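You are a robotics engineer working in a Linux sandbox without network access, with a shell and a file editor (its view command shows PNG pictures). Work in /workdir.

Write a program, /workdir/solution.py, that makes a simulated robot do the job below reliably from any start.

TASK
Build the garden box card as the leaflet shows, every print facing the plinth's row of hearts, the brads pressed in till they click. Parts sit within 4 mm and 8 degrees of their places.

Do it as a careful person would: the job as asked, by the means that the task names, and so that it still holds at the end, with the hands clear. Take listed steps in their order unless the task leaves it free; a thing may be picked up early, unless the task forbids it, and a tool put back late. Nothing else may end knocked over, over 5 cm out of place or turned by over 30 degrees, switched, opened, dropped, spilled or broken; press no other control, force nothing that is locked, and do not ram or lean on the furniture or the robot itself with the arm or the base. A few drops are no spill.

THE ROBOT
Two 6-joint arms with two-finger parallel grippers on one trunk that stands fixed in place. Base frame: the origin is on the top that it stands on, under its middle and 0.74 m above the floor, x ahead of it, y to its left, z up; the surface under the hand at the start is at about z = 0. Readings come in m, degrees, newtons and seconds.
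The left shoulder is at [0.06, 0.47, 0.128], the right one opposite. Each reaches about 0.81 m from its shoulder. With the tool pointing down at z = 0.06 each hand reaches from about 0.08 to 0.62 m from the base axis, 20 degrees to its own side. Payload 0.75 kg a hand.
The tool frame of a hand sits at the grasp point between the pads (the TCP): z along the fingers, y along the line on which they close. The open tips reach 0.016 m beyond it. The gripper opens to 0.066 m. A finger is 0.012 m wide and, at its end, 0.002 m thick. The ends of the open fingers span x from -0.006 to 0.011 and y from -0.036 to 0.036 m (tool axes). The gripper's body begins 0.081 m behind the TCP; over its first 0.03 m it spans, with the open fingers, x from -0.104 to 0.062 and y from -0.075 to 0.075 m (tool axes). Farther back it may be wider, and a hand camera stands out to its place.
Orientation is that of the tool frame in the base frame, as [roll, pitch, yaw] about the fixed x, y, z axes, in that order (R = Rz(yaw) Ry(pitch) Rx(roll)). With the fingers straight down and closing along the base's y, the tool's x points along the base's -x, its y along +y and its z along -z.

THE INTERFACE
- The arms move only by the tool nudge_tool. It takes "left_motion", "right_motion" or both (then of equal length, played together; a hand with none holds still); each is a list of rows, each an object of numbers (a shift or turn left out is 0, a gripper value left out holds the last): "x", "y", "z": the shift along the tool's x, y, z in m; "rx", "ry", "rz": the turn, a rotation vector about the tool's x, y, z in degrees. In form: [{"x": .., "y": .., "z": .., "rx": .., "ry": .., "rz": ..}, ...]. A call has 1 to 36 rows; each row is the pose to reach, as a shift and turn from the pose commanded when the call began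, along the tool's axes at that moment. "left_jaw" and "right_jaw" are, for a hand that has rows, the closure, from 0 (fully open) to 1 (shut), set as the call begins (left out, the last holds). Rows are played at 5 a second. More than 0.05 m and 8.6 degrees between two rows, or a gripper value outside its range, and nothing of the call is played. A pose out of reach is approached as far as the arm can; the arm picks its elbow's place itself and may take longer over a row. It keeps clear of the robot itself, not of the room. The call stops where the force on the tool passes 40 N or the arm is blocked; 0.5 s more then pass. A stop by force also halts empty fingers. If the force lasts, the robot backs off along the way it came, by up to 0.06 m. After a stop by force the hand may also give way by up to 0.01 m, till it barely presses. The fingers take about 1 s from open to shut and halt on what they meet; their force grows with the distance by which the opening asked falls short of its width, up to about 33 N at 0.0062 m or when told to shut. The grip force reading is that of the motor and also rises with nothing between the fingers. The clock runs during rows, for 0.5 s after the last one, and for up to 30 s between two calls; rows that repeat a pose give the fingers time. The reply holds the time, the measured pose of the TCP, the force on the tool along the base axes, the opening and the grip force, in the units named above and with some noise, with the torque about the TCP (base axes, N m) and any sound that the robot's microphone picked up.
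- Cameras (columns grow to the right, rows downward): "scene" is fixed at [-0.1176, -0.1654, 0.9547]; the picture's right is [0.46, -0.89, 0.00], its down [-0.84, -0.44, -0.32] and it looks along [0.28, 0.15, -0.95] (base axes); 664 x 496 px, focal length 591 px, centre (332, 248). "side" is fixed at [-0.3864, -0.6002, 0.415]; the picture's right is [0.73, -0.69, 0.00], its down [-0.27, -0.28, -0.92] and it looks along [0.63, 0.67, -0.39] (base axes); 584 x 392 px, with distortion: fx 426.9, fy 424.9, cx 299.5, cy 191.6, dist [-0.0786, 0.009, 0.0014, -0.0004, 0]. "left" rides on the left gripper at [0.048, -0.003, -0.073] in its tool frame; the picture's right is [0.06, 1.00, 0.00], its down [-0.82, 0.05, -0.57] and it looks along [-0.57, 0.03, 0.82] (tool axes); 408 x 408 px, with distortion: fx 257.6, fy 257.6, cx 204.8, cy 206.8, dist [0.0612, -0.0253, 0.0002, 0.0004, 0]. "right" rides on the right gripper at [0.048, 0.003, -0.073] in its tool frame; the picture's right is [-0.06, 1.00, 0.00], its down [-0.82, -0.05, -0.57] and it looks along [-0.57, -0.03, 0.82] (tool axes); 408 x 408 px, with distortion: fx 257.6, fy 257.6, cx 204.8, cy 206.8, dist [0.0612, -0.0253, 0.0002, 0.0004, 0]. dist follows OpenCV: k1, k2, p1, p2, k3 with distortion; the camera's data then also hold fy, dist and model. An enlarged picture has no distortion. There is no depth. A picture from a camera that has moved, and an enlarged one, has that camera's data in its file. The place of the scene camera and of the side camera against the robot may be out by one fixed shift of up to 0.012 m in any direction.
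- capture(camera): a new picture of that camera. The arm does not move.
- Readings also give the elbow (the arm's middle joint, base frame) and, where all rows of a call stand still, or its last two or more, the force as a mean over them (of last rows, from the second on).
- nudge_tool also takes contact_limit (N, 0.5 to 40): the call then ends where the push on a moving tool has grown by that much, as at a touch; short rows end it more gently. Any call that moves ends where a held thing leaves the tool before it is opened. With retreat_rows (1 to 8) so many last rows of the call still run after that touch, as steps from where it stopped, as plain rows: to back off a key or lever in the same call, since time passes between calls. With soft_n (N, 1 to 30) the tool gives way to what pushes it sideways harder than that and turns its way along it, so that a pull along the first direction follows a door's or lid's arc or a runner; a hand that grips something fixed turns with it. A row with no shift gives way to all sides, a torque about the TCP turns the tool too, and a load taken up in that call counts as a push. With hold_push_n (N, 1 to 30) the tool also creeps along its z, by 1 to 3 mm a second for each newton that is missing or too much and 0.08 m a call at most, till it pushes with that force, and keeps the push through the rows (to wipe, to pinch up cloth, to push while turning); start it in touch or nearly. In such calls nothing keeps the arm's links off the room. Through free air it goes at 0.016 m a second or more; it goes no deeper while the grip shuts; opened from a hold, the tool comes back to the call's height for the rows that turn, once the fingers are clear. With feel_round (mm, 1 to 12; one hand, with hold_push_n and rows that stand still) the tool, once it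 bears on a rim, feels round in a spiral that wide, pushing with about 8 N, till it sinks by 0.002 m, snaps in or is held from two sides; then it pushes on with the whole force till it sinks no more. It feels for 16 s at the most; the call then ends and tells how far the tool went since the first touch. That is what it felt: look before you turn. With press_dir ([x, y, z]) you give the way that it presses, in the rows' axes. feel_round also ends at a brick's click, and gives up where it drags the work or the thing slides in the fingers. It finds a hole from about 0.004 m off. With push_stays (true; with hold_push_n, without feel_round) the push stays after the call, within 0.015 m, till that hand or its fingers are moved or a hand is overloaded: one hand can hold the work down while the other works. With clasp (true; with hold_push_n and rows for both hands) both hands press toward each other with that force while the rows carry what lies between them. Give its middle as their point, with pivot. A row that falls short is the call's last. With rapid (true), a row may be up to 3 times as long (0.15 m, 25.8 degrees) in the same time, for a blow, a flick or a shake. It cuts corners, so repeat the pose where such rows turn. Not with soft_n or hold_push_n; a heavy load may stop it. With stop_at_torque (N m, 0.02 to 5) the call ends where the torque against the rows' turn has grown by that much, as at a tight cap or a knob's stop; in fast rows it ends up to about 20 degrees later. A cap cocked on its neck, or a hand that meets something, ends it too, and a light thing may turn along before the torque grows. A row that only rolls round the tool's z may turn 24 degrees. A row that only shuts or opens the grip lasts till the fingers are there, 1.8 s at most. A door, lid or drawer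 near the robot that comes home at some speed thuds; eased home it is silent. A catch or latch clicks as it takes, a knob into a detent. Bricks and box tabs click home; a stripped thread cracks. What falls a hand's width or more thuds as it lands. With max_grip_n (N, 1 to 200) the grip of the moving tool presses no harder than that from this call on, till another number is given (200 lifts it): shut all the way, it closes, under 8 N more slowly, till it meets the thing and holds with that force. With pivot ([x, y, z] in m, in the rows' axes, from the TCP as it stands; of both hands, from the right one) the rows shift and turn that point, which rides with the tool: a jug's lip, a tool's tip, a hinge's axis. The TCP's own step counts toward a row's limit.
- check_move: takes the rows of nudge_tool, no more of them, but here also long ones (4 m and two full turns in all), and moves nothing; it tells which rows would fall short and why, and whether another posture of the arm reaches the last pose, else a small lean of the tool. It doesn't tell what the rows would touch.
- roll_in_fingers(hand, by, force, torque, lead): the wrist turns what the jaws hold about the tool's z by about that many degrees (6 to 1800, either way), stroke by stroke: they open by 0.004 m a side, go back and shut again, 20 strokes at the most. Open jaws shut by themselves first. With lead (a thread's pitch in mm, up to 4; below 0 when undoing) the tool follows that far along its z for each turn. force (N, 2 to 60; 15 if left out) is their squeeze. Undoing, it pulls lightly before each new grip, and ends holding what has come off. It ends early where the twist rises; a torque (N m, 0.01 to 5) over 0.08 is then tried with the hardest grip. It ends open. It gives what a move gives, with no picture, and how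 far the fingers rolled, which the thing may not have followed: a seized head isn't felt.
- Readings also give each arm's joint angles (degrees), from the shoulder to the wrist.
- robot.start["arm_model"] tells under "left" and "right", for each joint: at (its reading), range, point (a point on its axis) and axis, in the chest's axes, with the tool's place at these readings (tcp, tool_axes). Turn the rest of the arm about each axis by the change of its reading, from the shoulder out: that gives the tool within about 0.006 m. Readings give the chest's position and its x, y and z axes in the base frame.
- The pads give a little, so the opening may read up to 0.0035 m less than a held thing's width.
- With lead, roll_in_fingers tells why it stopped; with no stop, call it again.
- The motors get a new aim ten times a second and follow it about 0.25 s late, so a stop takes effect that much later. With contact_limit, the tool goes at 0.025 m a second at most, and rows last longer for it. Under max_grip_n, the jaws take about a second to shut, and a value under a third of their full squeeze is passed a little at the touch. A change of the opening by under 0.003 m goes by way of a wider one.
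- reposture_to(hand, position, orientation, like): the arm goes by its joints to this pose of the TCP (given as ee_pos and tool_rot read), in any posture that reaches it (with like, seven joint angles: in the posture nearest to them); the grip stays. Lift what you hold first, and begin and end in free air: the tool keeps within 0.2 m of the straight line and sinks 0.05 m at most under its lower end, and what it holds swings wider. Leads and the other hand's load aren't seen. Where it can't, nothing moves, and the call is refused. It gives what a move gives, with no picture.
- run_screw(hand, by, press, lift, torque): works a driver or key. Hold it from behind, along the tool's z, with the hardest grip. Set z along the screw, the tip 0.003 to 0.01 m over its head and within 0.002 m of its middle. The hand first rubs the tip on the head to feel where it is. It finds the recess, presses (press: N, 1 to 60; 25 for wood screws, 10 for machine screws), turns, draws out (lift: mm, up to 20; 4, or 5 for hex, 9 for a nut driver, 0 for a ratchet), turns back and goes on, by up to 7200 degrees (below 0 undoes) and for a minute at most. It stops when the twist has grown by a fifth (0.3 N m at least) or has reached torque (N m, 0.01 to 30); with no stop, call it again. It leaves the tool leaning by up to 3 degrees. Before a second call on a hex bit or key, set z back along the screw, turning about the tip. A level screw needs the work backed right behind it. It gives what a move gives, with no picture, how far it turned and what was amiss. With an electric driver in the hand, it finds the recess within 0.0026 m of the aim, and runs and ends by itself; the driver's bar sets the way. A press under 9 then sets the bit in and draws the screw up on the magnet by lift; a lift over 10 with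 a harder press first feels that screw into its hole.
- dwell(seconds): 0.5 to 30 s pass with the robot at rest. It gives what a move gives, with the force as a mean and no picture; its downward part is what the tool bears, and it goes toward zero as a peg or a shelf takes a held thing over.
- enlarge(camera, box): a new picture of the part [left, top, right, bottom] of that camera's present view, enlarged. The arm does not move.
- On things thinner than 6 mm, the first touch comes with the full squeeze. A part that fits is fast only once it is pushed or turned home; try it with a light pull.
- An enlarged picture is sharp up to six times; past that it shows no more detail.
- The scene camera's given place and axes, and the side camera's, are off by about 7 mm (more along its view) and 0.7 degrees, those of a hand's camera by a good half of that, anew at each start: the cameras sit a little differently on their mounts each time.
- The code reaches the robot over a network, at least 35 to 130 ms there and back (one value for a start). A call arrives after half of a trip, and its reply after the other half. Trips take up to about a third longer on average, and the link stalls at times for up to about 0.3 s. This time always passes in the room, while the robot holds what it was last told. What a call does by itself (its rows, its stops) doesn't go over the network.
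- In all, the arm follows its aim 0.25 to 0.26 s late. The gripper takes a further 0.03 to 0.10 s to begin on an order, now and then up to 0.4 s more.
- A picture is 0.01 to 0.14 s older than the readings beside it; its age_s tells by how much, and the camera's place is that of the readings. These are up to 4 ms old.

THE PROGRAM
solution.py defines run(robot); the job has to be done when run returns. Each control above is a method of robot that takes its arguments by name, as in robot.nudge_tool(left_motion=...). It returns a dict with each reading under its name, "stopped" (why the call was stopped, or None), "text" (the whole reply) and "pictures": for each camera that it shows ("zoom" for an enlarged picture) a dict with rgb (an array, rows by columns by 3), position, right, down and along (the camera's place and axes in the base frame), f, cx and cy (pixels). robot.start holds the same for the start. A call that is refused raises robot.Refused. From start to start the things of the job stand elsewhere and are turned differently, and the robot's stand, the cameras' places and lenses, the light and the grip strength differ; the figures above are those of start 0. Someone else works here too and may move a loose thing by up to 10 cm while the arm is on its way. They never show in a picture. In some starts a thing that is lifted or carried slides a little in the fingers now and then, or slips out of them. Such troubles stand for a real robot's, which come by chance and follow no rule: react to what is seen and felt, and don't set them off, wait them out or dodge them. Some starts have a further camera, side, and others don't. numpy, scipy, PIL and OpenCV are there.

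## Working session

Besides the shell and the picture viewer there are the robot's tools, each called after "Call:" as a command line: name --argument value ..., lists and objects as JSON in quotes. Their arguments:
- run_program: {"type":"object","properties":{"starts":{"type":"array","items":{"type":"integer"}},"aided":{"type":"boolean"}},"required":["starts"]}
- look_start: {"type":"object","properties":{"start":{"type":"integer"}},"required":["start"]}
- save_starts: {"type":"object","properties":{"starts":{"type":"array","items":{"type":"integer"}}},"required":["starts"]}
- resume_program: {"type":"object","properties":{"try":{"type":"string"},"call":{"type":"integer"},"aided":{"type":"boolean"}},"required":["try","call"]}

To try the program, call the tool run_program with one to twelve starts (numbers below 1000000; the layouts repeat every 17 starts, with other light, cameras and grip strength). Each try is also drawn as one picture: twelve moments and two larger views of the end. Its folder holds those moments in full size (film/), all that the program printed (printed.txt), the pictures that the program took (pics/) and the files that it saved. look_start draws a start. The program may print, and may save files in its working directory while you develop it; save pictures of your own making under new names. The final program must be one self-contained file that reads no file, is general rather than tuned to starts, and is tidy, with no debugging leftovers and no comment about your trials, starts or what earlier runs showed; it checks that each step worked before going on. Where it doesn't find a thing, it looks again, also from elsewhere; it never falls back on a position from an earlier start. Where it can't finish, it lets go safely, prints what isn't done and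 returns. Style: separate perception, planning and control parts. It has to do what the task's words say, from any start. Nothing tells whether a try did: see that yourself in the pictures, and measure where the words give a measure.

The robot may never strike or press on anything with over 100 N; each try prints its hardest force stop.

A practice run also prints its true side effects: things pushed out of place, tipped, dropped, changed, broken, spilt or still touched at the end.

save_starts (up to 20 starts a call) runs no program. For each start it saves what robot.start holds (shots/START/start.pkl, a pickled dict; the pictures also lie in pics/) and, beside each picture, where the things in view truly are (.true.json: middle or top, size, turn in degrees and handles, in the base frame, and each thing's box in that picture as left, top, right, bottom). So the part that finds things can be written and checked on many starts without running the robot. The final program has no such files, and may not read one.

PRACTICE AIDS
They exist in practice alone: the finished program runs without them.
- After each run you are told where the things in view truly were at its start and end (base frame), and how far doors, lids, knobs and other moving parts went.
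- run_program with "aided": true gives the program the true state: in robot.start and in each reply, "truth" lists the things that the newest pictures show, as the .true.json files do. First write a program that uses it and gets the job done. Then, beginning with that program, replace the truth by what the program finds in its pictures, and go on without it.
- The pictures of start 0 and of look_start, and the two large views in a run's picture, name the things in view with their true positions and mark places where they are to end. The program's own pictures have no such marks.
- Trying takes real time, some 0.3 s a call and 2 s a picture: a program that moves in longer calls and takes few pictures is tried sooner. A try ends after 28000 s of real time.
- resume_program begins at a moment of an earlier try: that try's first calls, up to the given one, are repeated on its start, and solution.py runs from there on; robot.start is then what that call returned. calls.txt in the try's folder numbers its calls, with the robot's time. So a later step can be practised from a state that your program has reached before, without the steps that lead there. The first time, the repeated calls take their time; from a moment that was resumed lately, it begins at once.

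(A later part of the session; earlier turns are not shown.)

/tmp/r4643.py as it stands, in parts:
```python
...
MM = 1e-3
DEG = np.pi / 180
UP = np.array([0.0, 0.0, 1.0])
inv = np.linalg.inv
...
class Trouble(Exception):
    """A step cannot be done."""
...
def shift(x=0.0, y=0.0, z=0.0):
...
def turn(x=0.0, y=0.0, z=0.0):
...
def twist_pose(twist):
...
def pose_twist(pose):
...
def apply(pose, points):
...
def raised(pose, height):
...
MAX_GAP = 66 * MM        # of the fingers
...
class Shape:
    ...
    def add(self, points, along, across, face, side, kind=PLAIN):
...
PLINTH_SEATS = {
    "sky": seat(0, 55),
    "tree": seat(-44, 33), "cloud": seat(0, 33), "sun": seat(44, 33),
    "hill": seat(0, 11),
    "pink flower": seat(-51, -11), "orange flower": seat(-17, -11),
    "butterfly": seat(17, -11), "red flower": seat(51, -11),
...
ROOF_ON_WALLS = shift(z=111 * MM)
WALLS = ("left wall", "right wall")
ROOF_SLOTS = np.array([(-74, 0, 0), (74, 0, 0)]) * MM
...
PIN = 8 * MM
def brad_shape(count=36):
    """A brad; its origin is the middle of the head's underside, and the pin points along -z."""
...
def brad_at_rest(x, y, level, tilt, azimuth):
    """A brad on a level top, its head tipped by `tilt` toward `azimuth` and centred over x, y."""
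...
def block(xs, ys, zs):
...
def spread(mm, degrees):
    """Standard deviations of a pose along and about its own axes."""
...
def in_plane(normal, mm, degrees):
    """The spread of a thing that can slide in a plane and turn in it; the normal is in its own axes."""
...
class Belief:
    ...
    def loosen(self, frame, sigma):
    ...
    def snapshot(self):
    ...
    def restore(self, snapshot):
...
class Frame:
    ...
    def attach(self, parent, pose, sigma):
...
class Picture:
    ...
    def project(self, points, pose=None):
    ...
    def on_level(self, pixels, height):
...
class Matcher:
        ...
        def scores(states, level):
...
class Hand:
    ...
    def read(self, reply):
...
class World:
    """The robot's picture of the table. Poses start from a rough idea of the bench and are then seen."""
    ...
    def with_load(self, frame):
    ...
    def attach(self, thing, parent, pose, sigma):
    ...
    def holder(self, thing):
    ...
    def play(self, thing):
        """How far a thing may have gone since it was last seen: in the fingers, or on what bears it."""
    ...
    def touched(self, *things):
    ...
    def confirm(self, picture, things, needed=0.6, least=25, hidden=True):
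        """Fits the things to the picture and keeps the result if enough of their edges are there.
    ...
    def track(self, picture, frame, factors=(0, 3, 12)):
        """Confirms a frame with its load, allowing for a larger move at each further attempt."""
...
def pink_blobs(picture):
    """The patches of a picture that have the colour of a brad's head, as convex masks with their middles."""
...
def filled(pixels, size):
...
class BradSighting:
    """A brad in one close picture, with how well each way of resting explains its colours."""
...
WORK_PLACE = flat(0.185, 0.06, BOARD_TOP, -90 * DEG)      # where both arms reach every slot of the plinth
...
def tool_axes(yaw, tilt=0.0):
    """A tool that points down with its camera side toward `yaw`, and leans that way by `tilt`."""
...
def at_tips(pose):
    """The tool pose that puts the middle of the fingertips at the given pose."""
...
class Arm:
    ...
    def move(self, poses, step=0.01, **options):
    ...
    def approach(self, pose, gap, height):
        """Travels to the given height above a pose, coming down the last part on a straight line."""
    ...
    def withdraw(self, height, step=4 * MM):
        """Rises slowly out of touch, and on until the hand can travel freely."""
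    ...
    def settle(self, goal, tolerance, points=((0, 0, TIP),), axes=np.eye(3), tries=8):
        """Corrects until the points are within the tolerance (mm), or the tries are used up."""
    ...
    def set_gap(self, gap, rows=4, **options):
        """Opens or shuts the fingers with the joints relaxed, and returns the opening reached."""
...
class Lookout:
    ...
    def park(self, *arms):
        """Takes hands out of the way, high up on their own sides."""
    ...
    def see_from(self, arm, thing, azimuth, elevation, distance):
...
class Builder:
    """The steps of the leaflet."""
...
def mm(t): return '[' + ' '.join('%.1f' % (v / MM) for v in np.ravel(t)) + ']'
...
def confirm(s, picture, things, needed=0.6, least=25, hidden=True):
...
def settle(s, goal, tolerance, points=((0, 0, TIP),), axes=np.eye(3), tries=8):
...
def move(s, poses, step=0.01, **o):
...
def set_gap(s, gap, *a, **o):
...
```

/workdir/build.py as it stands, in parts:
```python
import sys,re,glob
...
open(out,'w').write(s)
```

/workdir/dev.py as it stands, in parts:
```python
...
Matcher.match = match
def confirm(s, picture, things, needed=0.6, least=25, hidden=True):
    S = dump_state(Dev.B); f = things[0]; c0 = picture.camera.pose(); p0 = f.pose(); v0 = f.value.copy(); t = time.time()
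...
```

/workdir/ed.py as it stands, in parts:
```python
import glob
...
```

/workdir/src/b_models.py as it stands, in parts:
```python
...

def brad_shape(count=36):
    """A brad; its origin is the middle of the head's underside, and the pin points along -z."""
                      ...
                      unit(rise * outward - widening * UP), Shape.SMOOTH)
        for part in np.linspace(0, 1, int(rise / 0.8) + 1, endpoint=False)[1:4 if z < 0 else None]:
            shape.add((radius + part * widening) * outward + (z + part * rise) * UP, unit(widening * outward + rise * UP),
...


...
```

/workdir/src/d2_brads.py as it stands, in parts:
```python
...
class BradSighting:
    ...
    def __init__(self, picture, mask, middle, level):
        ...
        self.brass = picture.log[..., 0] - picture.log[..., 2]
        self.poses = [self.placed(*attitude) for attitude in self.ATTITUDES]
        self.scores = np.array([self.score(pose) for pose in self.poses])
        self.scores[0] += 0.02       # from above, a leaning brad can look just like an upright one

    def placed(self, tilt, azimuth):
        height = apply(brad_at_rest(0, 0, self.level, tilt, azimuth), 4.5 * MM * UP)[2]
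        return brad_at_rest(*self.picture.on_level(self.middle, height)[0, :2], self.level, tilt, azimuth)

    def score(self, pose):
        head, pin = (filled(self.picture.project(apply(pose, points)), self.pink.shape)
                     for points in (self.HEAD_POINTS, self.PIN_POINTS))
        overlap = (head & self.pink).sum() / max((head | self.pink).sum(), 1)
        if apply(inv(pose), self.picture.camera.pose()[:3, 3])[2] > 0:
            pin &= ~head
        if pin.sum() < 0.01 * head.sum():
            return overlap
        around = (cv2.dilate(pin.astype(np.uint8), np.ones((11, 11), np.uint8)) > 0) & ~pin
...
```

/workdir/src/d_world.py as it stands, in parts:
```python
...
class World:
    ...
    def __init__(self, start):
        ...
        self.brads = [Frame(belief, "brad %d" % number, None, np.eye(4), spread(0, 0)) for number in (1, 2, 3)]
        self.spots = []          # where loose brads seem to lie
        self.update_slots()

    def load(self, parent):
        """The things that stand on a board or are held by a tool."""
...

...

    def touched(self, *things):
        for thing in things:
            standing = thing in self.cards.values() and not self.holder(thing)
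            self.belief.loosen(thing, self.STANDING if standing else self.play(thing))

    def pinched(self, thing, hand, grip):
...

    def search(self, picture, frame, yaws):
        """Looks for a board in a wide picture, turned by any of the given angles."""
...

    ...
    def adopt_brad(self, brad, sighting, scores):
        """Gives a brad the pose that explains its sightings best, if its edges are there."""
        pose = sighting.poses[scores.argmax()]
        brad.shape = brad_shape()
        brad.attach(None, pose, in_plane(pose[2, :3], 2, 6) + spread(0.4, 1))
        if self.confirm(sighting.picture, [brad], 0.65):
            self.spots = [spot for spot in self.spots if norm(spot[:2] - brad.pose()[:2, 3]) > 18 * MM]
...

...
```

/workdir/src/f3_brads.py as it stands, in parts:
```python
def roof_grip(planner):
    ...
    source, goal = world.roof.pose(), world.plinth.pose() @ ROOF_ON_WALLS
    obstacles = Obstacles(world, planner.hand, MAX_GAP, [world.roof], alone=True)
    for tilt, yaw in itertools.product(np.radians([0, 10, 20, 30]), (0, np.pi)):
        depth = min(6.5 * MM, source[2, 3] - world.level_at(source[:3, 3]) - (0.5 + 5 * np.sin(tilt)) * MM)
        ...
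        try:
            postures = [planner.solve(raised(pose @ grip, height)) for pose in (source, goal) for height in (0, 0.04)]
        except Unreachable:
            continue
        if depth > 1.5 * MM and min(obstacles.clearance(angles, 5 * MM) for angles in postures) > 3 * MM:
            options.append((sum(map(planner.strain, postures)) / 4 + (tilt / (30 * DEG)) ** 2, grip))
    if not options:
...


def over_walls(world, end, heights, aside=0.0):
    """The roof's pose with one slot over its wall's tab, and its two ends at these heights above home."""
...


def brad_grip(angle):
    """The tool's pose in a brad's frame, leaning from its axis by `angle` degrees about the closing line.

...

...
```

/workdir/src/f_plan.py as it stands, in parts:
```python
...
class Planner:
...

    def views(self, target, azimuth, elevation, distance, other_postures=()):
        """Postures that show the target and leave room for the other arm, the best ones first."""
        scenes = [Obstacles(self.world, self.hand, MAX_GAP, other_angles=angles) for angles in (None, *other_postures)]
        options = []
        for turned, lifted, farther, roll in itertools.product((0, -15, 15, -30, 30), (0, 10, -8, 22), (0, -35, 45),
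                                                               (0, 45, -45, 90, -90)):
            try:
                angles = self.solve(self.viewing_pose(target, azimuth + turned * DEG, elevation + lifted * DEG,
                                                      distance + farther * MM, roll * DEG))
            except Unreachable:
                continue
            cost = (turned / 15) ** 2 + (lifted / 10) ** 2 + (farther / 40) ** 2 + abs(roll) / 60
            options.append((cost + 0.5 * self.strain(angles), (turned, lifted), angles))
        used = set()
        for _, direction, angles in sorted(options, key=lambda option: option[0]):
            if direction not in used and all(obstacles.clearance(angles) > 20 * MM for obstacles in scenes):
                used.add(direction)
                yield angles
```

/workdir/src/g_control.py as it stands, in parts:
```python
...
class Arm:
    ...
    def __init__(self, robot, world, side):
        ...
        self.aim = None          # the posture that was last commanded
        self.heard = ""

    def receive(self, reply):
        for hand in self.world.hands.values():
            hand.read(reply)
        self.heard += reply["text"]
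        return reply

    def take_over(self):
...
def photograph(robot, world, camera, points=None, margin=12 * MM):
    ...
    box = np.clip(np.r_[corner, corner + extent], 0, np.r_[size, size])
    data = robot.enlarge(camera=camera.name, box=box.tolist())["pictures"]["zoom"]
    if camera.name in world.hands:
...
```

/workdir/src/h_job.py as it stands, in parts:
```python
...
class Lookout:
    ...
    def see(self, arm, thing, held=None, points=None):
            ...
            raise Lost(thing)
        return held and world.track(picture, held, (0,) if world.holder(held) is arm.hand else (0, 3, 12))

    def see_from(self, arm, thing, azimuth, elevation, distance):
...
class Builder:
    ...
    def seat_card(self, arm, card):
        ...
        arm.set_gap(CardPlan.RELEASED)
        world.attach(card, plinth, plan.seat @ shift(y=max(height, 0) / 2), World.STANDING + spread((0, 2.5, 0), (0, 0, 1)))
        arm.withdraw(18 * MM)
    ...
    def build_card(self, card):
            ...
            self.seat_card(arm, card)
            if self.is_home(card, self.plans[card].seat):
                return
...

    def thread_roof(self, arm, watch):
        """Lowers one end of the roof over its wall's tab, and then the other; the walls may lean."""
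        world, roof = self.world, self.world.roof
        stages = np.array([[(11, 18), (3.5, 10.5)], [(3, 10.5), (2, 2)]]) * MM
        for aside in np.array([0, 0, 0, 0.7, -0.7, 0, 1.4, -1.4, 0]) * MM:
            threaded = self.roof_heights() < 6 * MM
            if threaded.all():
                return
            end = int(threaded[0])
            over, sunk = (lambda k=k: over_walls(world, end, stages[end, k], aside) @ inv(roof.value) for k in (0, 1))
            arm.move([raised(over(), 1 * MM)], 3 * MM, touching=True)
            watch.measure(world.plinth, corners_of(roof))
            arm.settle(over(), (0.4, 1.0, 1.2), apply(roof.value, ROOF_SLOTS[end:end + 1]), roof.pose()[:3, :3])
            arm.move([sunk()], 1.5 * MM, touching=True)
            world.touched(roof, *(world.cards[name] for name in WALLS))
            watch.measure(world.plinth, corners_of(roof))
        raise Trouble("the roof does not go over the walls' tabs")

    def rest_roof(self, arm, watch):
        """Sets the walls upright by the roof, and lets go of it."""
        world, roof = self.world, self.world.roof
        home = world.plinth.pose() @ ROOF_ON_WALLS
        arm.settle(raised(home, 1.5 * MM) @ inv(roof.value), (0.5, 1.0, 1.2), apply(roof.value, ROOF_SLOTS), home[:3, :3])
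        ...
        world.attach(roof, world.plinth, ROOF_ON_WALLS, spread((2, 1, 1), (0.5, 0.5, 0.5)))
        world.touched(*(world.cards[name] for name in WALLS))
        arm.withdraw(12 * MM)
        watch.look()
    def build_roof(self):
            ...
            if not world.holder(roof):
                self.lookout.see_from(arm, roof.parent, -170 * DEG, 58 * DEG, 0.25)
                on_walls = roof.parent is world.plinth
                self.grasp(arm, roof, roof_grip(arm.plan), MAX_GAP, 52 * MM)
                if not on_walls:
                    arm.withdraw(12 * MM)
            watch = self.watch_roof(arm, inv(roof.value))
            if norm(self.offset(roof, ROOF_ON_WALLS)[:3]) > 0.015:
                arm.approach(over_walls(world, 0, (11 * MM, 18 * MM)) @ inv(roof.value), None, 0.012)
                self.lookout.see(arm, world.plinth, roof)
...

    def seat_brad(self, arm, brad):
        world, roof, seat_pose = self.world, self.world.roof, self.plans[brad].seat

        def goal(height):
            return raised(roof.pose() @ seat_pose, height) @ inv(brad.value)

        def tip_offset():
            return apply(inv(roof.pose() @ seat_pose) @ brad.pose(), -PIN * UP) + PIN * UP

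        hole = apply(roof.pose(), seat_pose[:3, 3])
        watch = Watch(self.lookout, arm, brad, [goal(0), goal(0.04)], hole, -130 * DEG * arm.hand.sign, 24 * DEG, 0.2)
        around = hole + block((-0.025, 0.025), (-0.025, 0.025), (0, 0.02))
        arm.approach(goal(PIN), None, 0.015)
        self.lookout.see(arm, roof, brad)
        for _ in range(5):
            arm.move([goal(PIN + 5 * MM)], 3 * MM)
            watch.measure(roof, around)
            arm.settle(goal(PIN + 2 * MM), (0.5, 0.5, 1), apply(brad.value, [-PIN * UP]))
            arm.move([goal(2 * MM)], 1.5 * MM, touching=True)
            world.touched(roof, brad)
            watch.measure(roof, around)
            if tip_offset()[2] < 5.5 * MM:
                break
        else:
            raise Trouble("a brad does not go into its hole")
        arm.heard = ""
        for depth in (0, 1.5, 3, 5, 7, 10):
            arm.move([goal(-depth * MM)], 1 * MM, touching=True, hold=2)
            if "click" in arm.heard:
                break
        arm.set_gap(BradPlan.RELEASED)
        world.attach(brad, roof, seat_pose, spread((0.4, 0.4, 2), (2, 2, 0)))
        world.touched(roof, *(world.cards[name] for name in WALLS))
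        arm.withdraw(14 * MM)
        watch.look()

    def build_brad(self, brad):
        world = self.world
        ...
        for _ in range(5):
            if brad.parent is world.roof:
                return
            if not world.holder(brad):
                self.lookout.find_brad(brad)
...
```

View /tmp/a.png

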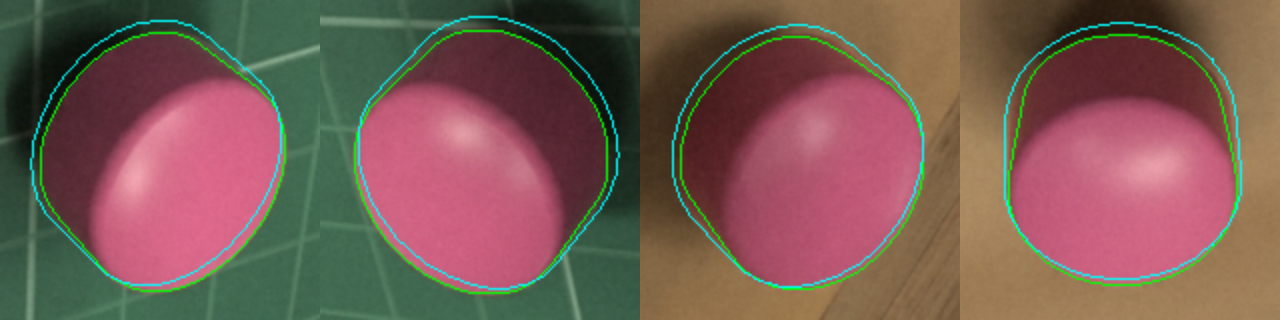

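```bash
cd /workdir && cat > /tmp/e2.py <<'E'
from ed import sub
sub('d2','''        self.poses = [self.placed(*attitude) for attitude in self.ATTITUDES]
        self.scores = np.array([self.score(pose) for pose in self.poses])
        self.scores[0] += 0.02       # from above, a leaning brad can look just like an upright one

    def placed(self, tilt, azimuth):
        height = apply(brad_at_rest(0, 0, self.level, tilt, azimuth), 4.5 * MM * UP)[2]
        return brad_at_rest(*self.picture.on_level(self.middle, height)[0, :2], self.level, tilt, azimuth)

    def score(self, pose):
        head, pin = (filled(self.picture.project(apply(pose, points)), self.pink.shape)
                     for points in (self.HEAD_POINTS, self.PIN_POINTS))
''','''        self.poses = [self.placed(*attitude) for attitude in self.ATTITUDES]
        self.scores = np.array([self.score(pose) for pose in self.poses])

    def placed(self, tilt, azimuth):
        """The brad at rest in this attitude, with the middle of its head's outline on that of the patch."""
        height, aim = apply(brad_at_rest(0, 0, self.level, tilt, azimuth), 4.5 * MM * UP)[2], self.middle
        for _ in range(2):
            pose = brad_at_rest(*self.picture.on_level(aim, height)[0, :2], self.level, tilt, azimuth)
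            moments = cv2.moments(cv2.convexHull(self.picture.project(apply(pose, self.HEAD_POINTS)).astype(np.float32)))
            aim = aim + self.middle - np.array([moments["m10"], moments["m01"]]) / moments["m00"]
        return pose

    def score(self, pose):
        head, pin = (filled(self.picture.project(apply(pose, points * 0.975)), self.pink.shape)
                     for points in (self.HEAD_POINTS, self.PIN_POINTS))
''')
E
PYTHONPATH=. python3 /tmp/e2.py; cat > t33.py <<'E'
exec(open('rep.py').read())
for n in (51,55,66,67,56,57,68,69):
    B,W,p,things,D=load('014_start0',n)
    blobs=pink_blobs(p); mask,mid=max(blobs,key=lambda b:b[0].sum())
    t=time.time(); S=BradSighting(p,mask,mid,0.); best={}
    for k in np.argsort(-S.scores): best.setdefault(round(S.ATTITUDES[k][0] / DEG), (round(S.ATTITUDES[k][1] / DEG), round(float(S.scores[k]), 3)))
    print(n,best,time.time()-t)
E
python3 t33.py; ls runs/*/b*.png; cat t23.py | head -30; grep -l "pink brad" shots/*/pics/*.true.json | head -3
```

```text
51 {0: (0, 0.96), 90: (310, 0.936), 44: (0, 0.935), 180: (0, 0.797)} 0.23431968688964844
55 {0: (0, 0.97), 44: (0, 0.938), 90: (310, 0.924), 180: (0, 0.815)} 0.20825552940368652
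66 {0: (0, 0.976), 44: (290, 0.935), 90: (340, 0.884), 180: (0, 0.844)} 0.18402457237243652
67 {0: (0, 0.967), 44: (220, 0.927), 90: (170, 0.872), 180: (0, 0.849)} 0.16651034355163574
56 {0: (0, 0.988), 44: (110, 0.961), 180: (0, 0.867), 90: (100, 0.567)} 0.18392443656921387
57 {0: (0, 0.98), 44: (120, 0.961), 180: (0, 0.852), 90: (100, 0.564)} 0.23589777946472168
68 {44: (230, 0.957), 0: (0, 0.948), 180: (0, 0.91), 90: (300, 0.68)} 0.2114408016204834
69 {44: (250, 0.962), 0: (0, 0.944), 180: (0, 0.903), 90: (300, 0.705)} 0.2104942798614502
runs/014_start0/b554.png
runs/014_start0/b556.png
runs/014_start0/b562.png
runs/014_start0/b565.png
runs/014_start0/b601.png
runs/014_start0/b603.png
runs/014_start0/b606.png
exec(open('rep.py').read());exec(open('truth.py').read())
import json
out={}
for n in range(17):
    class R: Refused=Exception;start=pickle.load(open(f'shots/{n}/start.pkl','rb'))
    B=Builder(R);W=B.world;T=layout_truth(json.load(open(f'shots/{n}/pics/000_scene.true.json'))['things'])
    W.plinth.value=T['plinth']
    for s in('left','right'):
        if s+' rack' in T: W.racks[s].value=T[s+' rack']
    line=[]
    for c in W.fixed_cameras.values():
        p=Picture(R.start['pictures'][c.name],c);sp=brad_spots(W,p);line.append(c.name+' '+' '.join(mm(s[:2]) for s in sp))
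    print(n,*line,'racks',mm(W.racks['left'].value[:2,3]),mm(W.racks['right'].value[:2,3]))
shots/0/pics/000_left.true.json
shots/0/pics/000_right.true.json
shots/0/pics/000_scene.true.json
```

```bash
cd /workdir && cat > /tmp/e3.py <<'E'
from ed import sub
sub('b','def brad_shape(count=36):','def brad_shape(count=60):')
sub('b','np.linspace(0, 1, int(rise / 0.8) + 1, endpoint=False)[1:4 if z < 0 else None]','np.linspace(0, 1, int(rise / 0.55) + 1, endpoint=False)[1:6 if z < 0 else None]')
sub('d','''        self.spots = []          # where loose brads seem to lie
''','''        self.spots = []          # where loose brads seem to lie
        self.clicks = 0          # how many have been heard
''')
sub('d','''    def load(self, parent):''','''    def listen(self, reply):
        self.clicks += any(word in reply["text"].partition("heard")[2] for word in ("snap", "click"))
        return reply

    def load(self, parent):''')
sub('d','''    def touched(self, *things):
        for thing in things:
            standing = thing in self.cards.values() and not self.holder(thing)
            self.belief.loosen(thing, self.STANDING if standing else self.play(thing))
''','''    def touched(self, *things):
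        for thing in things:
            self.belief.loosen(thing, self.play(thing))
''')
sub('d','needed=0.6, least=25','needed=0.6, least=20')
sub('d','''    def search(self, picture, frame, yaws):''','''    def track_sway(self, picture):
        """Measures anew how far the side walls lean in their slots, and how far the roof has gone with them."""
        for thing in self.load(self.plinth):
            if thing is self.roof or thing.name in WALLS:
                home, axis, sigma = (ROOF_ON_WALLS, 0, 4 * MM) if thing is self.roof else (PLINTH_SEATS[thing.name], 3, 2 * DEG)
                before, free = self.belief.snapshot(), np.arange(6) == axis
                thing.value = home @ twist_pose(pose_twist(inv(home) @ thing.value) * ~free)
                self.belief.loosen(thing, sigma * free)
                if not self.confirm(picture, self.with_load(thing), 0.7):
                    self.belief.restore(before)

    def search(self, picture, frame, yaws):''')
sub('d','''        pose = sighting.poses[scores.argmax()]
        brad.shape = brad_shape()
        brad.attach(None, pose, in_plane(pose[2, :3], 2, 6) + spread(0.4, 1))
        if self.confirm(sighting.picture, [brad], 0.65):''','''        pose = sighting.poses[scores.argmax()]
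        brad.shape = brad_shape()
        brad.attach(None, pose, in_plane(pose[2, :3], 2, 6) + spread(0.4, 1))
        if self.confirm(sighting.picture, [brad], 0.7):''')
sub('g','''        self.heard = ""

    def receive(self, reply):
        for hand in self.world.hands.values():
            hand.read(reply)
        self.heard += reply["text"]
        return reply
''','''
    def receive(self, reply):
        for hand in self.world.hands.values():
            hand.read(reply)
        return self.world.listen(reply)
''')
sub('g','data = robot.enlarge(camera=camera.name, box=box.tolist())["pictures"]["zoom"]','data = world.listen(robot.enlarge(camera=camera.name, box=box.tolist()))["pictures"]["zoom"]')
sub('h','''        return held and world.track(picture, held, (0,) if world.holder(held) is arm.hand else (0, 3, 12))
''','''        seen = held and world.track(picture, held, (0,) if world.holder(held) is arm.hand else (0, 3, 12))
        if thing is world.plinth:
            world.track_sway(picture)
        return seen
''')
sub('h','''        world.attach(card, plinth, plan.seat @ shift(y=max(height, 0) / 2), World.STANDING + spread((0, 2.5, 0), (0, 0, 1)))''',
'''        world.attach(card, plinth, PLINTH_SEATS[card.name] @ shift(y=max(height, 0) / 2),
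                     World.STANDING + spread((0, 2.5, 0), (0, 0, 1)))''')
sub('h','if self.is_home(card, self.plans[card].seat):','if self.is_home(card, PLINTH_SEATS[card.name]):')
s=open('src/h_job.py').read()
a=s.index('    def thread_roof'); b=s.index('    def rest_roof')
s=s[:a]+'''    def thread_roof(self, arm, watch):
        """Lowers one end of the roof over its wall's tab, and then the other; the wall that leans more comes first."""
        world, roof = self.world, self.world.roof
        for aside in np.array([0, 0, 0, 0, 0.7, -0.7, 0, 1.4, -1.4, 0]) * MM:
            threaded = self.roof_heights() < 6 * MM
            if threaded.all():
                return
            end = np.argmax(abs(wall_tabs(world) - ROOF_SLOTS)[:, 0] - threaded)
            before, after = ((13, 3), (1.5, 1.5)) if threaded.any() else ((13, 23), (3, 13))

            def goal(heights):
                return over_walls(world, end, *np.multiply(heights, MM), aside) @ inv(roof.value)

            arm.move([raised(goal(before), 1 * MM)], 3 * MM, touching=True)
            watch.measure(world.plinth, corners_of(roof))
            arm.settle(goal(before), (0.4, 1.0, 2.0), apply(roof.value, ROOF_SLOTS[end:end + 1]), roof.pose()[:3, :3])
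            arm.move([goal(after)], 1.5 * MM, touching=True)
            world.touched(roof)
            watch.measure(world.plinth, corners_of(roof))
        raise Trouble("the roof does not go over the walls' tabs")

'''+s[b:]
a=s.index('    def seat_brad'); b=s.index('    def build_brad')
s=s[:a]+'''    def seat_brad(self, arm, brad):
        world, roof, seat_pose = self.world, self.world.roof, self.plans[brad].seat

        def goal(height):
            return raised(roof.pose() @ seat_pose, height) @ inv(brad.value)

        hole, clicks = apply(roof.pose(), seat_pose[:3, 3]), world.clicks
        watch = Watch(self.lookout, arm, brad, [goal(0), goal(0.04)], hole, -130 * DEG * arm.hand.sign, 24 * DEG, 0.2)
        around = hole + block((-0.025, 0.025), (-0.025, 0.025), (0, 0.02))
        arm.approach(goal(PIN), None, 0.015)
        self.lookout.see(arm, roof, brad)
        for _ in range(6):
            arm.move([goal(PIN + 5 * MM)], 3 * MM, touching=True)
            watch.measure(roof, around)
            arm.settle(goal(PIN + 3 * MM), (0.5, 0.5, 1.5), apply(brad.value, [-PIN * UP]))
            arm.move([goal(2 * MM)], 1.5 * MM, touching=True)
            world.touched(roof, brad)
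            watch.measure(roof, around)
            if apply(inv(roof.pose()) @ brad.pose(), -PIN * UP)[2] < -2.5 * MM:
                break
        else:
            raise Trouble("a brad does not go into its hole")
        for depth in (0, 1.5, 3, 5, 8, 12, 18):
            if world.clicks == clicks:
                arm.move([goal(-depth * MM)], 1.5 * MM, touching=True, hold=2)
        if world.clicks == clicks:
            raise Trouble("a brad does not click")
        world.attach(brad, roof, seat_pose, spread((0.4, 0.4, 0.5), (2, 2, 0)))
        watch.look()
        axes = world.plinth.pose()[:3, :3]
        upright = shift(*-axes[:, 0] * self.offset(roof, ROOF_ON_WALLS)[0]) @ arm.hand.pose()
        arm.settle(upright, (0.9, 2, 2), axes=axes, tries=4)
        arm.set_gap(BradPlan.RELEASED)
        arm.withdraw(14 * MM)
        watch.look()

'''+s[b:]
open('src/h_job.py','w').write(s)
sub('h','''        world.touched(*(world.cards[name] for name in WALLS))
''','')
sub('h','over_walls(world, 0, (11 * MM, 18 * MM)) @ inv(roof.value), None, 0.012','over_walls(world, 0, 13 * MM, 13 * MM) @ inv(roof.value), None, 0.012')
sub('h','''            if brad.parent is world.roof:
                return
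''','''            if brad.parent is world.roof:
                return self.build_roof()
''')
s=open('src/f3_brads.py').read()
a=s.index('def over_walls'); b=s.index('def brad_grip')
s=s[:a]+'''def wall_tabs(world):
    """Where the tabs on top of the two walls are, in the plinth's frame."""
    return np.array([apply(world.cards[name].value, (0, 114 * MM, 0)) for name in WALLS])


def over_walls(world, end, height, other_height, aside=0.0):
    """The roof's pose with the slot at one end over its wall's tab, and its ends at these heights above home."""
    tabs = wall_tabs(world)
    span = tabs[1] - tabs[0]
    axes = turn(z=np.arctan2(span[1], span[0])) @ turn(y=(other_height - height) / (2 * ROOF_SLOTS[end, 0]))
    place = shift(tabs[end, 0] + aside, tabs[end, 1], height) @ ROOF_ON_WALLS
    return world.plinth.pose() @ place @ axes @ shift(*-ROOF_SLOTS[end])


'''+s[b:]
open('src/f3_brads.py','w').write(s)
E
PYTHONPATH=. python3 /tmp/e3.py; cat mock.py
```

```text
import sys,pickle,json,time,os,traceback
os.system('python3 build.py /tmp/s%d.py'%os.getpid());exec(compile(open('/tmp/s%d.py'%os.getpid()).read(),'/tmp/s%d.py'%os.getpid(),'exec'));exec(open('truth.py').read())
Slack.lead=lambda s,d:np.zeros(6);Slack.learn=lambda *a:None
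class Mock:
    class Refused(Exception): pass
    def __init__(s,n):
        s.start=pickle.load(open(f'shots/{n}/start.pkl','rb'));s.k={h:Kinematics(s.start,h) for h in('left','right')}
        s.q={h:s.k[h].home.copy() for h in s.k};s.gap={h:.066 for h in s.k};s.t=0;s.calls=0;s.pics=0
        s.truth=layout_truth(json.load(open(f'shots/{n}/pics/000_scene.true.json'))['things'])
    def reply(s):
        r={'stopped':None,'text':'','time_s':s.t};s.calls+=1
        for h in s.k:
            P=s.k[h].forward(s.q[h])[0];r[h+'_ee_pos']=P[:3,3];r[h+'_tool_rot']=Rotation.from_matrix(P[:3,:3]).as_euler('xyz',degrees=True)
            r[h+'_joint angles']=np.insert(np.degrees(s.q[h]),2,0);r[h+'_finger_gap']=s.gap[h];r[h+'_force']=[0,0,0]
        return r
    def reposture_to(s,hand,position,orientation,like): s.q[hand]=np.radians(like)[Kinematics.MOVING];return s.reply()
    def nudge_tool(s,**kw):
        for h in s.k:
            if h+'_motion' not in kw: continue
            P=s.k[h].forward(s.q[h])[0];prev=np.eye(4);assert len(kw[h+'_motion'])<=36
            for r in kw[h+'_motion']:
                D=twist_pose(np.array([r[k] for k in('x','y','z','rx','ry','rz')])*np.repeat((1,DEG),3));d=pose_twist(inv(prev)@D);prev=D
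                assert norm(d[:3])<.05 and norm(d[3:])<8.6*DEG
                for _ in range(4): s.q[h]=s.k[h].refine(P@D,s.q[h])
            s.t+=.6+.2*len(kw[h+'_motion'])
            if h+'_jaw' in kw:
                g=(1-kw[h+'_jaw'])*.066;s.gap[h]=g if g>0 else (.0515 if s.gap[h]>.05 else .039 if s.gap[h]>.035 else .0175 if s.gap[h]>.017 else .0016 if s.gap[h]>.001 else 0)
        return s.reply()
    def enlarge(s,camera,box):
        s.pics+=1;r=s.reply();r['pictures']={'zoom':dict(rgb=np.zeros((8,8,3),np.uint8),f=1,cx=0,cy=0)}
        if camera in s.k: C=s.k[camera].forward(s.q[camera])[0]@B.world.hands[camera].mount;r['pictures']['zoom'].update(right=C[:3,0],down=C[:3,1],along=C[:3,2],position=C[:3,3])
        return r
def conf(s,p,things,*a,**k):
    for t in things:
        if t.parent is s.plinth and t.name in PLINTH_SEATS: t.value=at_height(t.value,0)
    return {t.name:1. for t in things}
World.confirm=conf
def search(s,p,f,yaws):
    if f.name in R.truth: f.value=R.truth[f.name]
    return True
World.search=search
ci=CardPlan.__init__
def cp(s,planner,card):
    ci(s,planner,card)
    if V: U=turn(x=90*DEG)@s.grip@shift(3*MM,0,TIP);print('   ',card.name,(U[:3,3]/MM).round(),'tilt',np.degrees(np.arcsin(U[0,2])).round(),'cam',np.sign(U[0,0]),'early',s.early,round(finger_room(planner.world.plinth.pose()@over_seat(s.seat,s.early,s.lean)@s.grip,.006,edge_points(planner.world.load(planner.world.plinth)))*1e3,1),'seat',np.degrees(heading(s.seat)).round(),np.degrees(planner.solve(planner.world.plinth.pose()@s.seat@s.grip)).round(),np.degrees(planner.solve(card.pose()@s.grip)).round())
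CardPlan.__init__=cp
def why(o,q):
    pose,links=o.links(o.hand,q);P=np.r_[apply(pose,o.points),links];out=abs(P@o.turns+o.shifts)-o.halves;D=norm(np.maximum(out,0),axis=2)+np.minimum(out.max(2),0);D[:,-7:]-=.04
    b,p=np.unravel_index(D.argmin(),D.shape);to=norm(P[:,None]-o.other_links,axis=2).min(1)
    return f'clear {o.clearance(q):.3f} box {b}/{len(D)} {(o.halves[b,0]*2e3).round()} at {P[p].round(3)} pt {p}/{len(P)} d {D.min():.3f} links {to[:-7].min():.3f} {to[-7:].min():.3f}'
r0=Planner.route
def rt(s,goal,gap,**k):
    try: return r0(s,goal,gap,**k)
    except Unreachable as e:
        o=Obstacles(s.world,s.hand,gap);print('  route',s.hand.side,e,'\n     start',why(o,s.hand.angles),'\n     goal',why(o,goal),[h.pose()[:3,3].round(3) for h in s.world.hands.values()]);raise
Planner.route=rt
v0=Planner.views
def vw(s,t,*a):
    n=0
    for q in v0(s,t,*a):
        n+=1
        if V: e=(s.hand.pose(q)@s.hand.camera.value)[:3,3]-t;print('      view',s.hand.side,np.degrees(a[:2]).round(),'->',np.degrees([np.arctan2(e[1],e[0]),np.arcsin(e[2]/norm(e))]).round(),norm(e).round(2),np.degrees(q).round())
        yield q
    if n==0: print('      NO VIEW',s.hand.side,t.round(3),np.degrees(a[:2]).round())
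Planner.views=vw
_bs=brad_spots
def brad_spots(world,picture):
    if not hasattr(R,'brads'):
        R.brads=[brad_at_rest(*p[:2],0,UPRIGHT,0) for p in _bs(world,Picture(R.start['pictures']['scene'],world.fixed_cameras['scene'])) if world.level_at(p)==0]
        R.brads+=[brad_at_rest(.3,-.33+.04*k,0,UPRIGHT,0) for k in range(3-len(R.brads))]
        if 'l' in sys.argv: R.brads=[brad_at_rest(*p[:2,3],0,t,np.random.rand()*6.28) for p,t in zip(R.brads,np.random.permutation([LYING,LYING,UPTURNED]))]
    return [np.r_[p[:2,3],.011] for p in R.brads]
class FS: scores=np.ones(1);picture=None
def sight_brad(world,picture,spot):
    k=np.argmin([norm(p[:2,3]-spot[:2]) for p in R.brads]);S=FS();S.poses=[R.brads[k]];R.k_=k;return S
_tb=Builder.take_brad
def tb(s,brad,holes):
    _tb(s,brad,holes);R.brads.pop(R.k_);p=s.plans[brad]
    if V or 1: print('    brad',p.side,p.angle,(p.source[:3,3]/MM).round(),'seat' if p.rest is None else ('rest',(p.rest[:3,3]/MM).round(),p.rest[:3,2].round(1)))
    if p.rest is not None: R.brads.append(p.rest)
Builder.take_brad=tb
V='v' in sys.argv
for n in [int(a) for a in sys.argv[1:] if a.isdigit()]:
    R=Mock(n);B=Builder(R);t0=time.time()
    for name,step in B.steps():
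        t=time.time();c=R.calls;ts=R.t
        try: step()
        except Trouble as e: print(n,name,'FAILED',e,[f'{f.name}:{f.lineno}' for f in traceback.extract_tb(e.__traceback__)][1:]);break
        if V: print(name,R.calls-c,round(R.t-ts),round(time.time()-t,1))
    print('layout',n,R.calls,R.pics,round(R.t),round(time.time()-t0),flush=True)
```

```bash
cd /workdir && python3 - <<'E'
from ed import sub
sub('mock.py',"'text':''","'text':'heard: snap'")
sub('h','''                self.lookout.see_from(arm, roof.parent, -170 * DEG, 58 * DEG, 0.25)
                on_walls = roof.parent is world.plinth
''','''                on_walls = roof.parent is world.plinth
                if on_walls:
                    self.lookout.park(arm.other)
                self.lookout.see_from(arm, roof.parent, -170 * DEG, 58 * DEG, 0.25)
''')
E
(timeout 560 python3 mock.py 0 2 4 6 8 > /tmp/m1.txt 2>&1 &) ; timeout 560 python3 mock.py 1 3 5 7 10 > /tmp/m2.txt 2>&1; sleep 5; cat /tmp/m1.txt /tmp/m2.txt
```

```text
    brad right 0 [ 98. -12.   8.] ('rest', array([100., -90.,   8.]), array([0., 0., 1.]))
    brad right 0 [100. -90.   8.] seat
    brad left 0 [ 52. 144.   8.] seat
    brad right -20 [ -34. -278.    8.] seat
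layout 0 536 155 801 77
    brad right 0 [ 317. -214.    8.] seat
    brad right -20 [-51. -94.   8.] seat
    brad left 0 [ 66. -71.   8.] seat
      NO VIEW right [0.185 0.105 0.129] [-130.   24.]
2 brad 3 FAILED the brad 3 cannot be seen from any side ['<lambda>:2195', 'insist:1878', 'build_brad:2182', 'seat_brad:2143', '__init__:1845', 'move_on:1850']
layout 2 499 145 732 76
    brad left 0 [  1. 123.   8.] seat
    brad right 0 [ 282. -130.    8.] seat
    brad right 10 [ 349. -267.    8.] seat
layout 4 514 151 752 72
    brad right 0 [ 314. -199.    8.] seat
    brad right 10 [ 294. -283.    8.] seat
    brad right -35 [ 189. -402.    8.] seat
layout 6 514 151 746 76
    brad right 0 [ 365. -238.    8.] seat
    brad right 10 [  28. -129.    8.] seat
    brad right 20 [ 260. -412.    8.] seat
layout 1 514 151 755 68
    brad right 0 [  89. -131.    8.] seat
    brad right 10 [  38. -142.    8.] seat
    brad right 20 [ 320. -215.    8.] seat
layout 3 513 151 739 69
    brad right 0 [ 280. -189.    8.] seat
    brad right -35 [ 176. -421.    8.] seat
    brad right 10 [ 300. -330.    8.] seat
layout 5 514 151 746 76
7 roof FAILED out of reach ['<lambda>:2193', 'insist:1878', 'build_roof:2111', 'thread_roof:2074', 'move:1618', 'line:1168', 'solve:1148', 'inverse:1039']
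layout 7 412 116 587 58
    brad right -10 [91. 23.  8.] ('rest', array([ 50., -90.,   8.]), array([0., 0., 1.]))
    brad right 0 [ 50. -90.   8.] seat
    brad left 0 [ 98. -69.   8.] seat
      NO VIEW right [0.185 0.105 0.129] [-130.   24.]
10 brad 2 FAILED the brad 2 cannot be seen from any side ['<lambda>:2195', 'insist:1878', 'build_brad:2182', 'seat_brad:2143', '__init__:1845', 'move_on:1850']
layout 10 496 139 738 81
```

```bash
cd /workdir && python3 - <<'E'
from ed import sub
s=open('src/f_plan.py').read()
a=s.index('    def views(')
s=s[:a]+'''    def views(self, target, azimuth, elevation, distance, other_postures=()):
        """Postures that show the target and leave room for the other arm, the best ones first."""
        scenes = [Obstacles(self.world, self.hand, MAX_GAP, other_angles=angles) for angles in (None, *other_postures)]
        used = set()
        for swings, steps_back in (((0, -15, 15, -30, 30), (0, -35, 45)), ((0, -25, 25, -50, 50, -75, 75), (0, 45, 90))):
            options = []
            for turned, lifted, farther, roll in itertools.product(swings, (0, 10, -8, 22), steps_back,
                                                                   (0, 45, -45, 90, -90)):
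                try:
                    angles = self.solve(self.viewing_pose(target, azimuth + turned * DEG, elevation + lifted * DEG,
                                                          distance + farther * MM, roll * DEG))
                except Unreachable:
                    continue
                cost = (turned / 15) ** 2 + (lifted / 10) ** 2 + (farther / 40) ** 2 + abs(roll) / 60
                options.append((cost + 0.5 * self.strain(angles), (turned, lifted), angles))
            for _, direction, angles in sorted(options, key=lambda option: option[0]):
                if direction not in used and all(obstacles.clearance(angles) > 20 * MM for obstacles in scenes):
                    used.add(direction)
                    yield angles


'''
open('src/f_plan.py','w').write(s)
sub('f3','''            postures = [planner.solve(raised(pose @ grip, height)) for pose in (source, goal) for height in (0, 0.04)]
''','''            postures = [planner.solve(pose @ grip) for pose in poses]
''')
sub('f3','''    obstacles = Obstacles(world, planner.hand, MAX_GAP, [world.roof], alone=True)
''','''    poses = [source, raised(source, 0.04), goal, raised(goal, 0.04)]
    poses += [raised(goal, 0.02) @ shift(x=6 * MM * sign) @ turn(y=4.5 * DEG * sign) for sign in (1, -1)]
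    obstacles = Obstacles(world, planner.hand, MAX_GAP, world.with_load(world.roof), alone=True)
''')
sub('f3','sum(map(planner.strain, postures)) / 4 + (tilt','sum(map(planner.strain, postures)) / 6 + (tilt')
E
cat /tmp/m1.txt | tail -4; (timeout 560 python3 mock.py 2 9 11 12 > /tmp/m1.txt 2>&1 &) ; timeout 560 python3 mock.py 7 10 13 14 > /tmp/m2.txt 2>&1; sleep 15; cat /tmp/m1.txt /tmp/m2.txt
```

```text
    brad right 0 [ -10. -165.    8.] seat
    brad right -20 [ -34. -280.    8.] seat
    brad left 20 [  39. -120.    8.] seat
layout 8 514 151 742 79
    brad right 0 [ 317. -214.    8.] seat
    brad right -20 [-51. -94.   8.] seat
    brad left 0 [ 66. -71.   8.] seat
  route left no free route 
     start clear 0.003 box 44/49 [55. 27. 86.] at [ 0.142 -0.087  0.182] pt 536/1099 d 0.003 links 0.180 0.222 
     goal clear 0.015 box 38/49 [168.  52.   3.] at [0.185 0.104 0.144] pt 655/1099 d 0.015 links 0.277 0.342 [array([ 0.068, -0.072,  0.049]), array([ 0.163, -0.067,  0.242])]
2 brad 3 FAILED no free route ['<lambda>:2198', 'insist:1881', 'build_brad:2185', 'seat_brad:2148', 'approach:1634', 'travel:1627', 'rt:53', 'route:1226']
layout 2 501 146 736 92
    brad right 0 [ 303. -112.    8.] seat
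    brad right 10 [ 289. -244.    8.] seat
    brad right 20 [ 317. -288.    8.] seat
layout 9 513 151 745 85
    brad right 0 [ 136. -111.    8.] seat
    brad right 10 [ 305. -174.    8.] seat
    brad right 20 [ 272. -418.    8.] seat
layout 11 516 151 752 91
    brad right 0 [  -5. -123.    8.] seat
    brad right 10 [ 301. -260.    8.] seat
    brad right 20 [ 275. -407.    8.] seat
layout 12 520 151 749 89
7 roof FAILED no grip on the roof suits both its place and its seat ['<lambda>:2196', 'insist:1881', 'build_roof:2106', 'roof_grip:1395']
layout 7 397 112 559 66
    brad right -10 [91. 23.  8.] ('rest', array([ 50., -90.,   8.]), array([0., 0., 1.]))
    brad right 0 [ 50. -90.   8.] seat
    brad left 0 [ 98. -69.   8.] seat
    brad right 10 [ 129. -127.    8.] seat
layout 10 543 155 814 115
    brad right 0 [120. -89.   8.] seat
    brad right -20 [ 333. -105.    8.] seat
    brad right 20 [ 312. -319.    8.] seat
layout 13 519 151 757 86
    brad right 0 [ 342. -308.    8.] seat
    brad right 10 [144. -72.   8.] seat
    brad right 20 [ 300. -330.    8.] seat
layout 14 514 151 744 81
```

```bash
cd /workdir && cat > t34.py <<'E'
exec(open('rep.py').read());exec(open('truth.py').read())
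import json
for n in range(17):
    class R: Refused=Exception;start=pickle.load(open(f'shots/{n}/start.pkl','rb'))
    B=Builder(R);W=B.world;T=layout_truth(json.load(open(f'shots/{n}/pics/000_scene.true.json'))['things'])
    W.plinth.value=WORK_PLACE
    for s in('left','right'):
        if s+' rack' in T: W.racks[s].value=T[s+' rack']
    for c in W.cards.values(): c.attach(W.plinth,PLINTH_SEATS[c.name],W.STANDING)
    P=B.arms['right'].plan; src=W.roof.pose(); goal=W.plinth.pose()@ROOF_ON_WALLS
    ob=Obstacles(W,P.hand,MAX_GAP,[W.roof],alone=True)
    out=[]
    for tilt in (0,10,20,30):
      for yaw in (0,np.pi):
        g=shift(z=-.0065)@at_tips(tool_axes(yaw,tilt*DEG)); r=[]
        for p in (src,raised(goal,.04)):
            try: q=P.solve(p@g); r.append('%3d/%d'%(q[2]/DEG,ob.clearance(q,.005)*1e3))
            except Unreachable as e: r.append(str(e)[:3])
        if yaw==0 or tilt==0: out.append('t%d y%d '%(tilt,yaw)+' '.join(r))
    print(n,mm(src[:2,3]),mm(P.hand.kinematics.points[1]),' | '.join(out))
E
python3 t34.py
```

```text
0 [106.1 -265.5] [60.0 -470.0 127.9] t0 y0 144/11 out | t0 y3 145/11  30/50 | t10 y0 150/10  51/49 | t20 y0 no   68/48 | t30 y0 no   81/47
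1 [108.1 -263.5] [60.0 -470.0 128.1] t0 y0 143/11 out | t0 y3 145/11  30/50 | t10 y0 150/10  51/49 | t20 y0 no   68/48 | t30 y0 no   81/47
2 [114.0 -205.0] [60.0 -470.0 128.0] t0 y0 132/11 out | t0 y3 133/11  30/50 | t10 y0 140/10  51/49 | t20 y0 147/9  68/48 | t30 y0 no   81/47
3 [110.1 -271.0] [60.0 -470.0 128.0] t0 y0 145/11 out | t0 y3 146/11  30/50 | t10 y0 151/10  51/49 | t20 y0 no   68/48 | t30 y0 no   81/47
4 [113.5 -257.0] [60.0 -470.0 127.9] t0 y0 142/11 out | t0 y3 143/11  30/50 | t10 y0 149/10  51/49 | t20 y0 no   68/48 | t30 y0 no   81/47
5 [104.0 -265.5] [60.0 -470.0 128.1] t0 y0 144/11 out | t0 y3 145/11  30/50 | t10 y0 151/10  51/49 | t20 y0 no   68/48 | t30 y0 no   81/47
6 [110.8 -267.5] [60.0 -470.0 127.9] t0 y0 144/11 out | t0 y3 145/11  30/50 | t10 y0 150/10  51/49 | t20 y0 no   68/48 | t30 y0 no   81/47
7 [109.1 -273.0] [60.0 -470.0 127.9] t0 y0 145/11 out | t0 y3 146/11  30/50 | t10 y0 no   51/49 | t20 y0 no   68/48 | t30 y0 no   81/47
8 [114.0 -255.0] [60.0 -470.0 128.3] t0 y0 142/11 out | t0 y3 143/11  30/50 | t10 y0 148/10  51/49 | t20 y0 no   68/48 | t30 y0 no   81/47
9 [114.0 -255.0] [60.0 -470.0 128.0] t0 y0 142/11 out | t0 y3 143/11  30/50 | t10 y0 148/10  51/49 | t20 y0 no   68/48 | t30 y0 no   81/47
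10 [114.0 -255.0] [60.0 -470.0 127.8] t0 y0 142/11 out | t0 y3 143/11  30/50 | t10 y0 148/10  51/49 | t20 y0 no   68/48 | t30 y0 no   81/47
11 [116.6 -265.0] [60.0 -470.0 128.1] t0 y0 143/11 out | t0 y3 144/11  30/50 | t10 y0 150/10  51/49 | t20 y0 no   68/48 | t30 y0 no   81/47
12 [114.0 -255.0] [60.0 -470.0 127.9] t0 y0 142/11 out | t0 y3 143/11  30/50 | t10 y0 148/10  51/49 | t20 y0 no   68/48 | t30 y0 no   81/47
13 [114.0 -255.0] [60.0 -470.0 128.0] t0 y0 142/11 out | t0 y3 143/11  30/50 | t10 y0 148/10  51/49 | t20 y0 no   68/48 | t30 y0 no   81/47
14 [114.0 -255.0] [60.0 -470.0 128.1] t0 y0 142/11 out | t0 y3 143/11  30/50 | t10 y0 148/10  51/49 | t20 y0 no   68/48 | t30 y0 no   81/47
15 [114.0 -255.0] [60.0 -470.0 128.0] t0 y0 142/11 out | t0 y3 143/11  30/50 | t10 y0 148/10  51/49 | t20 y0 no   68/48 | t30 y0 no   81/47
16 [114.0 -255.0] [60.0 -470.0 128.1] t0 y0 142/11 out | t0 y3 143/11  30/50 | t10 y0 148/10  51/49 | t20 y0 no   68/48 | t30 y0 no   81/47
```

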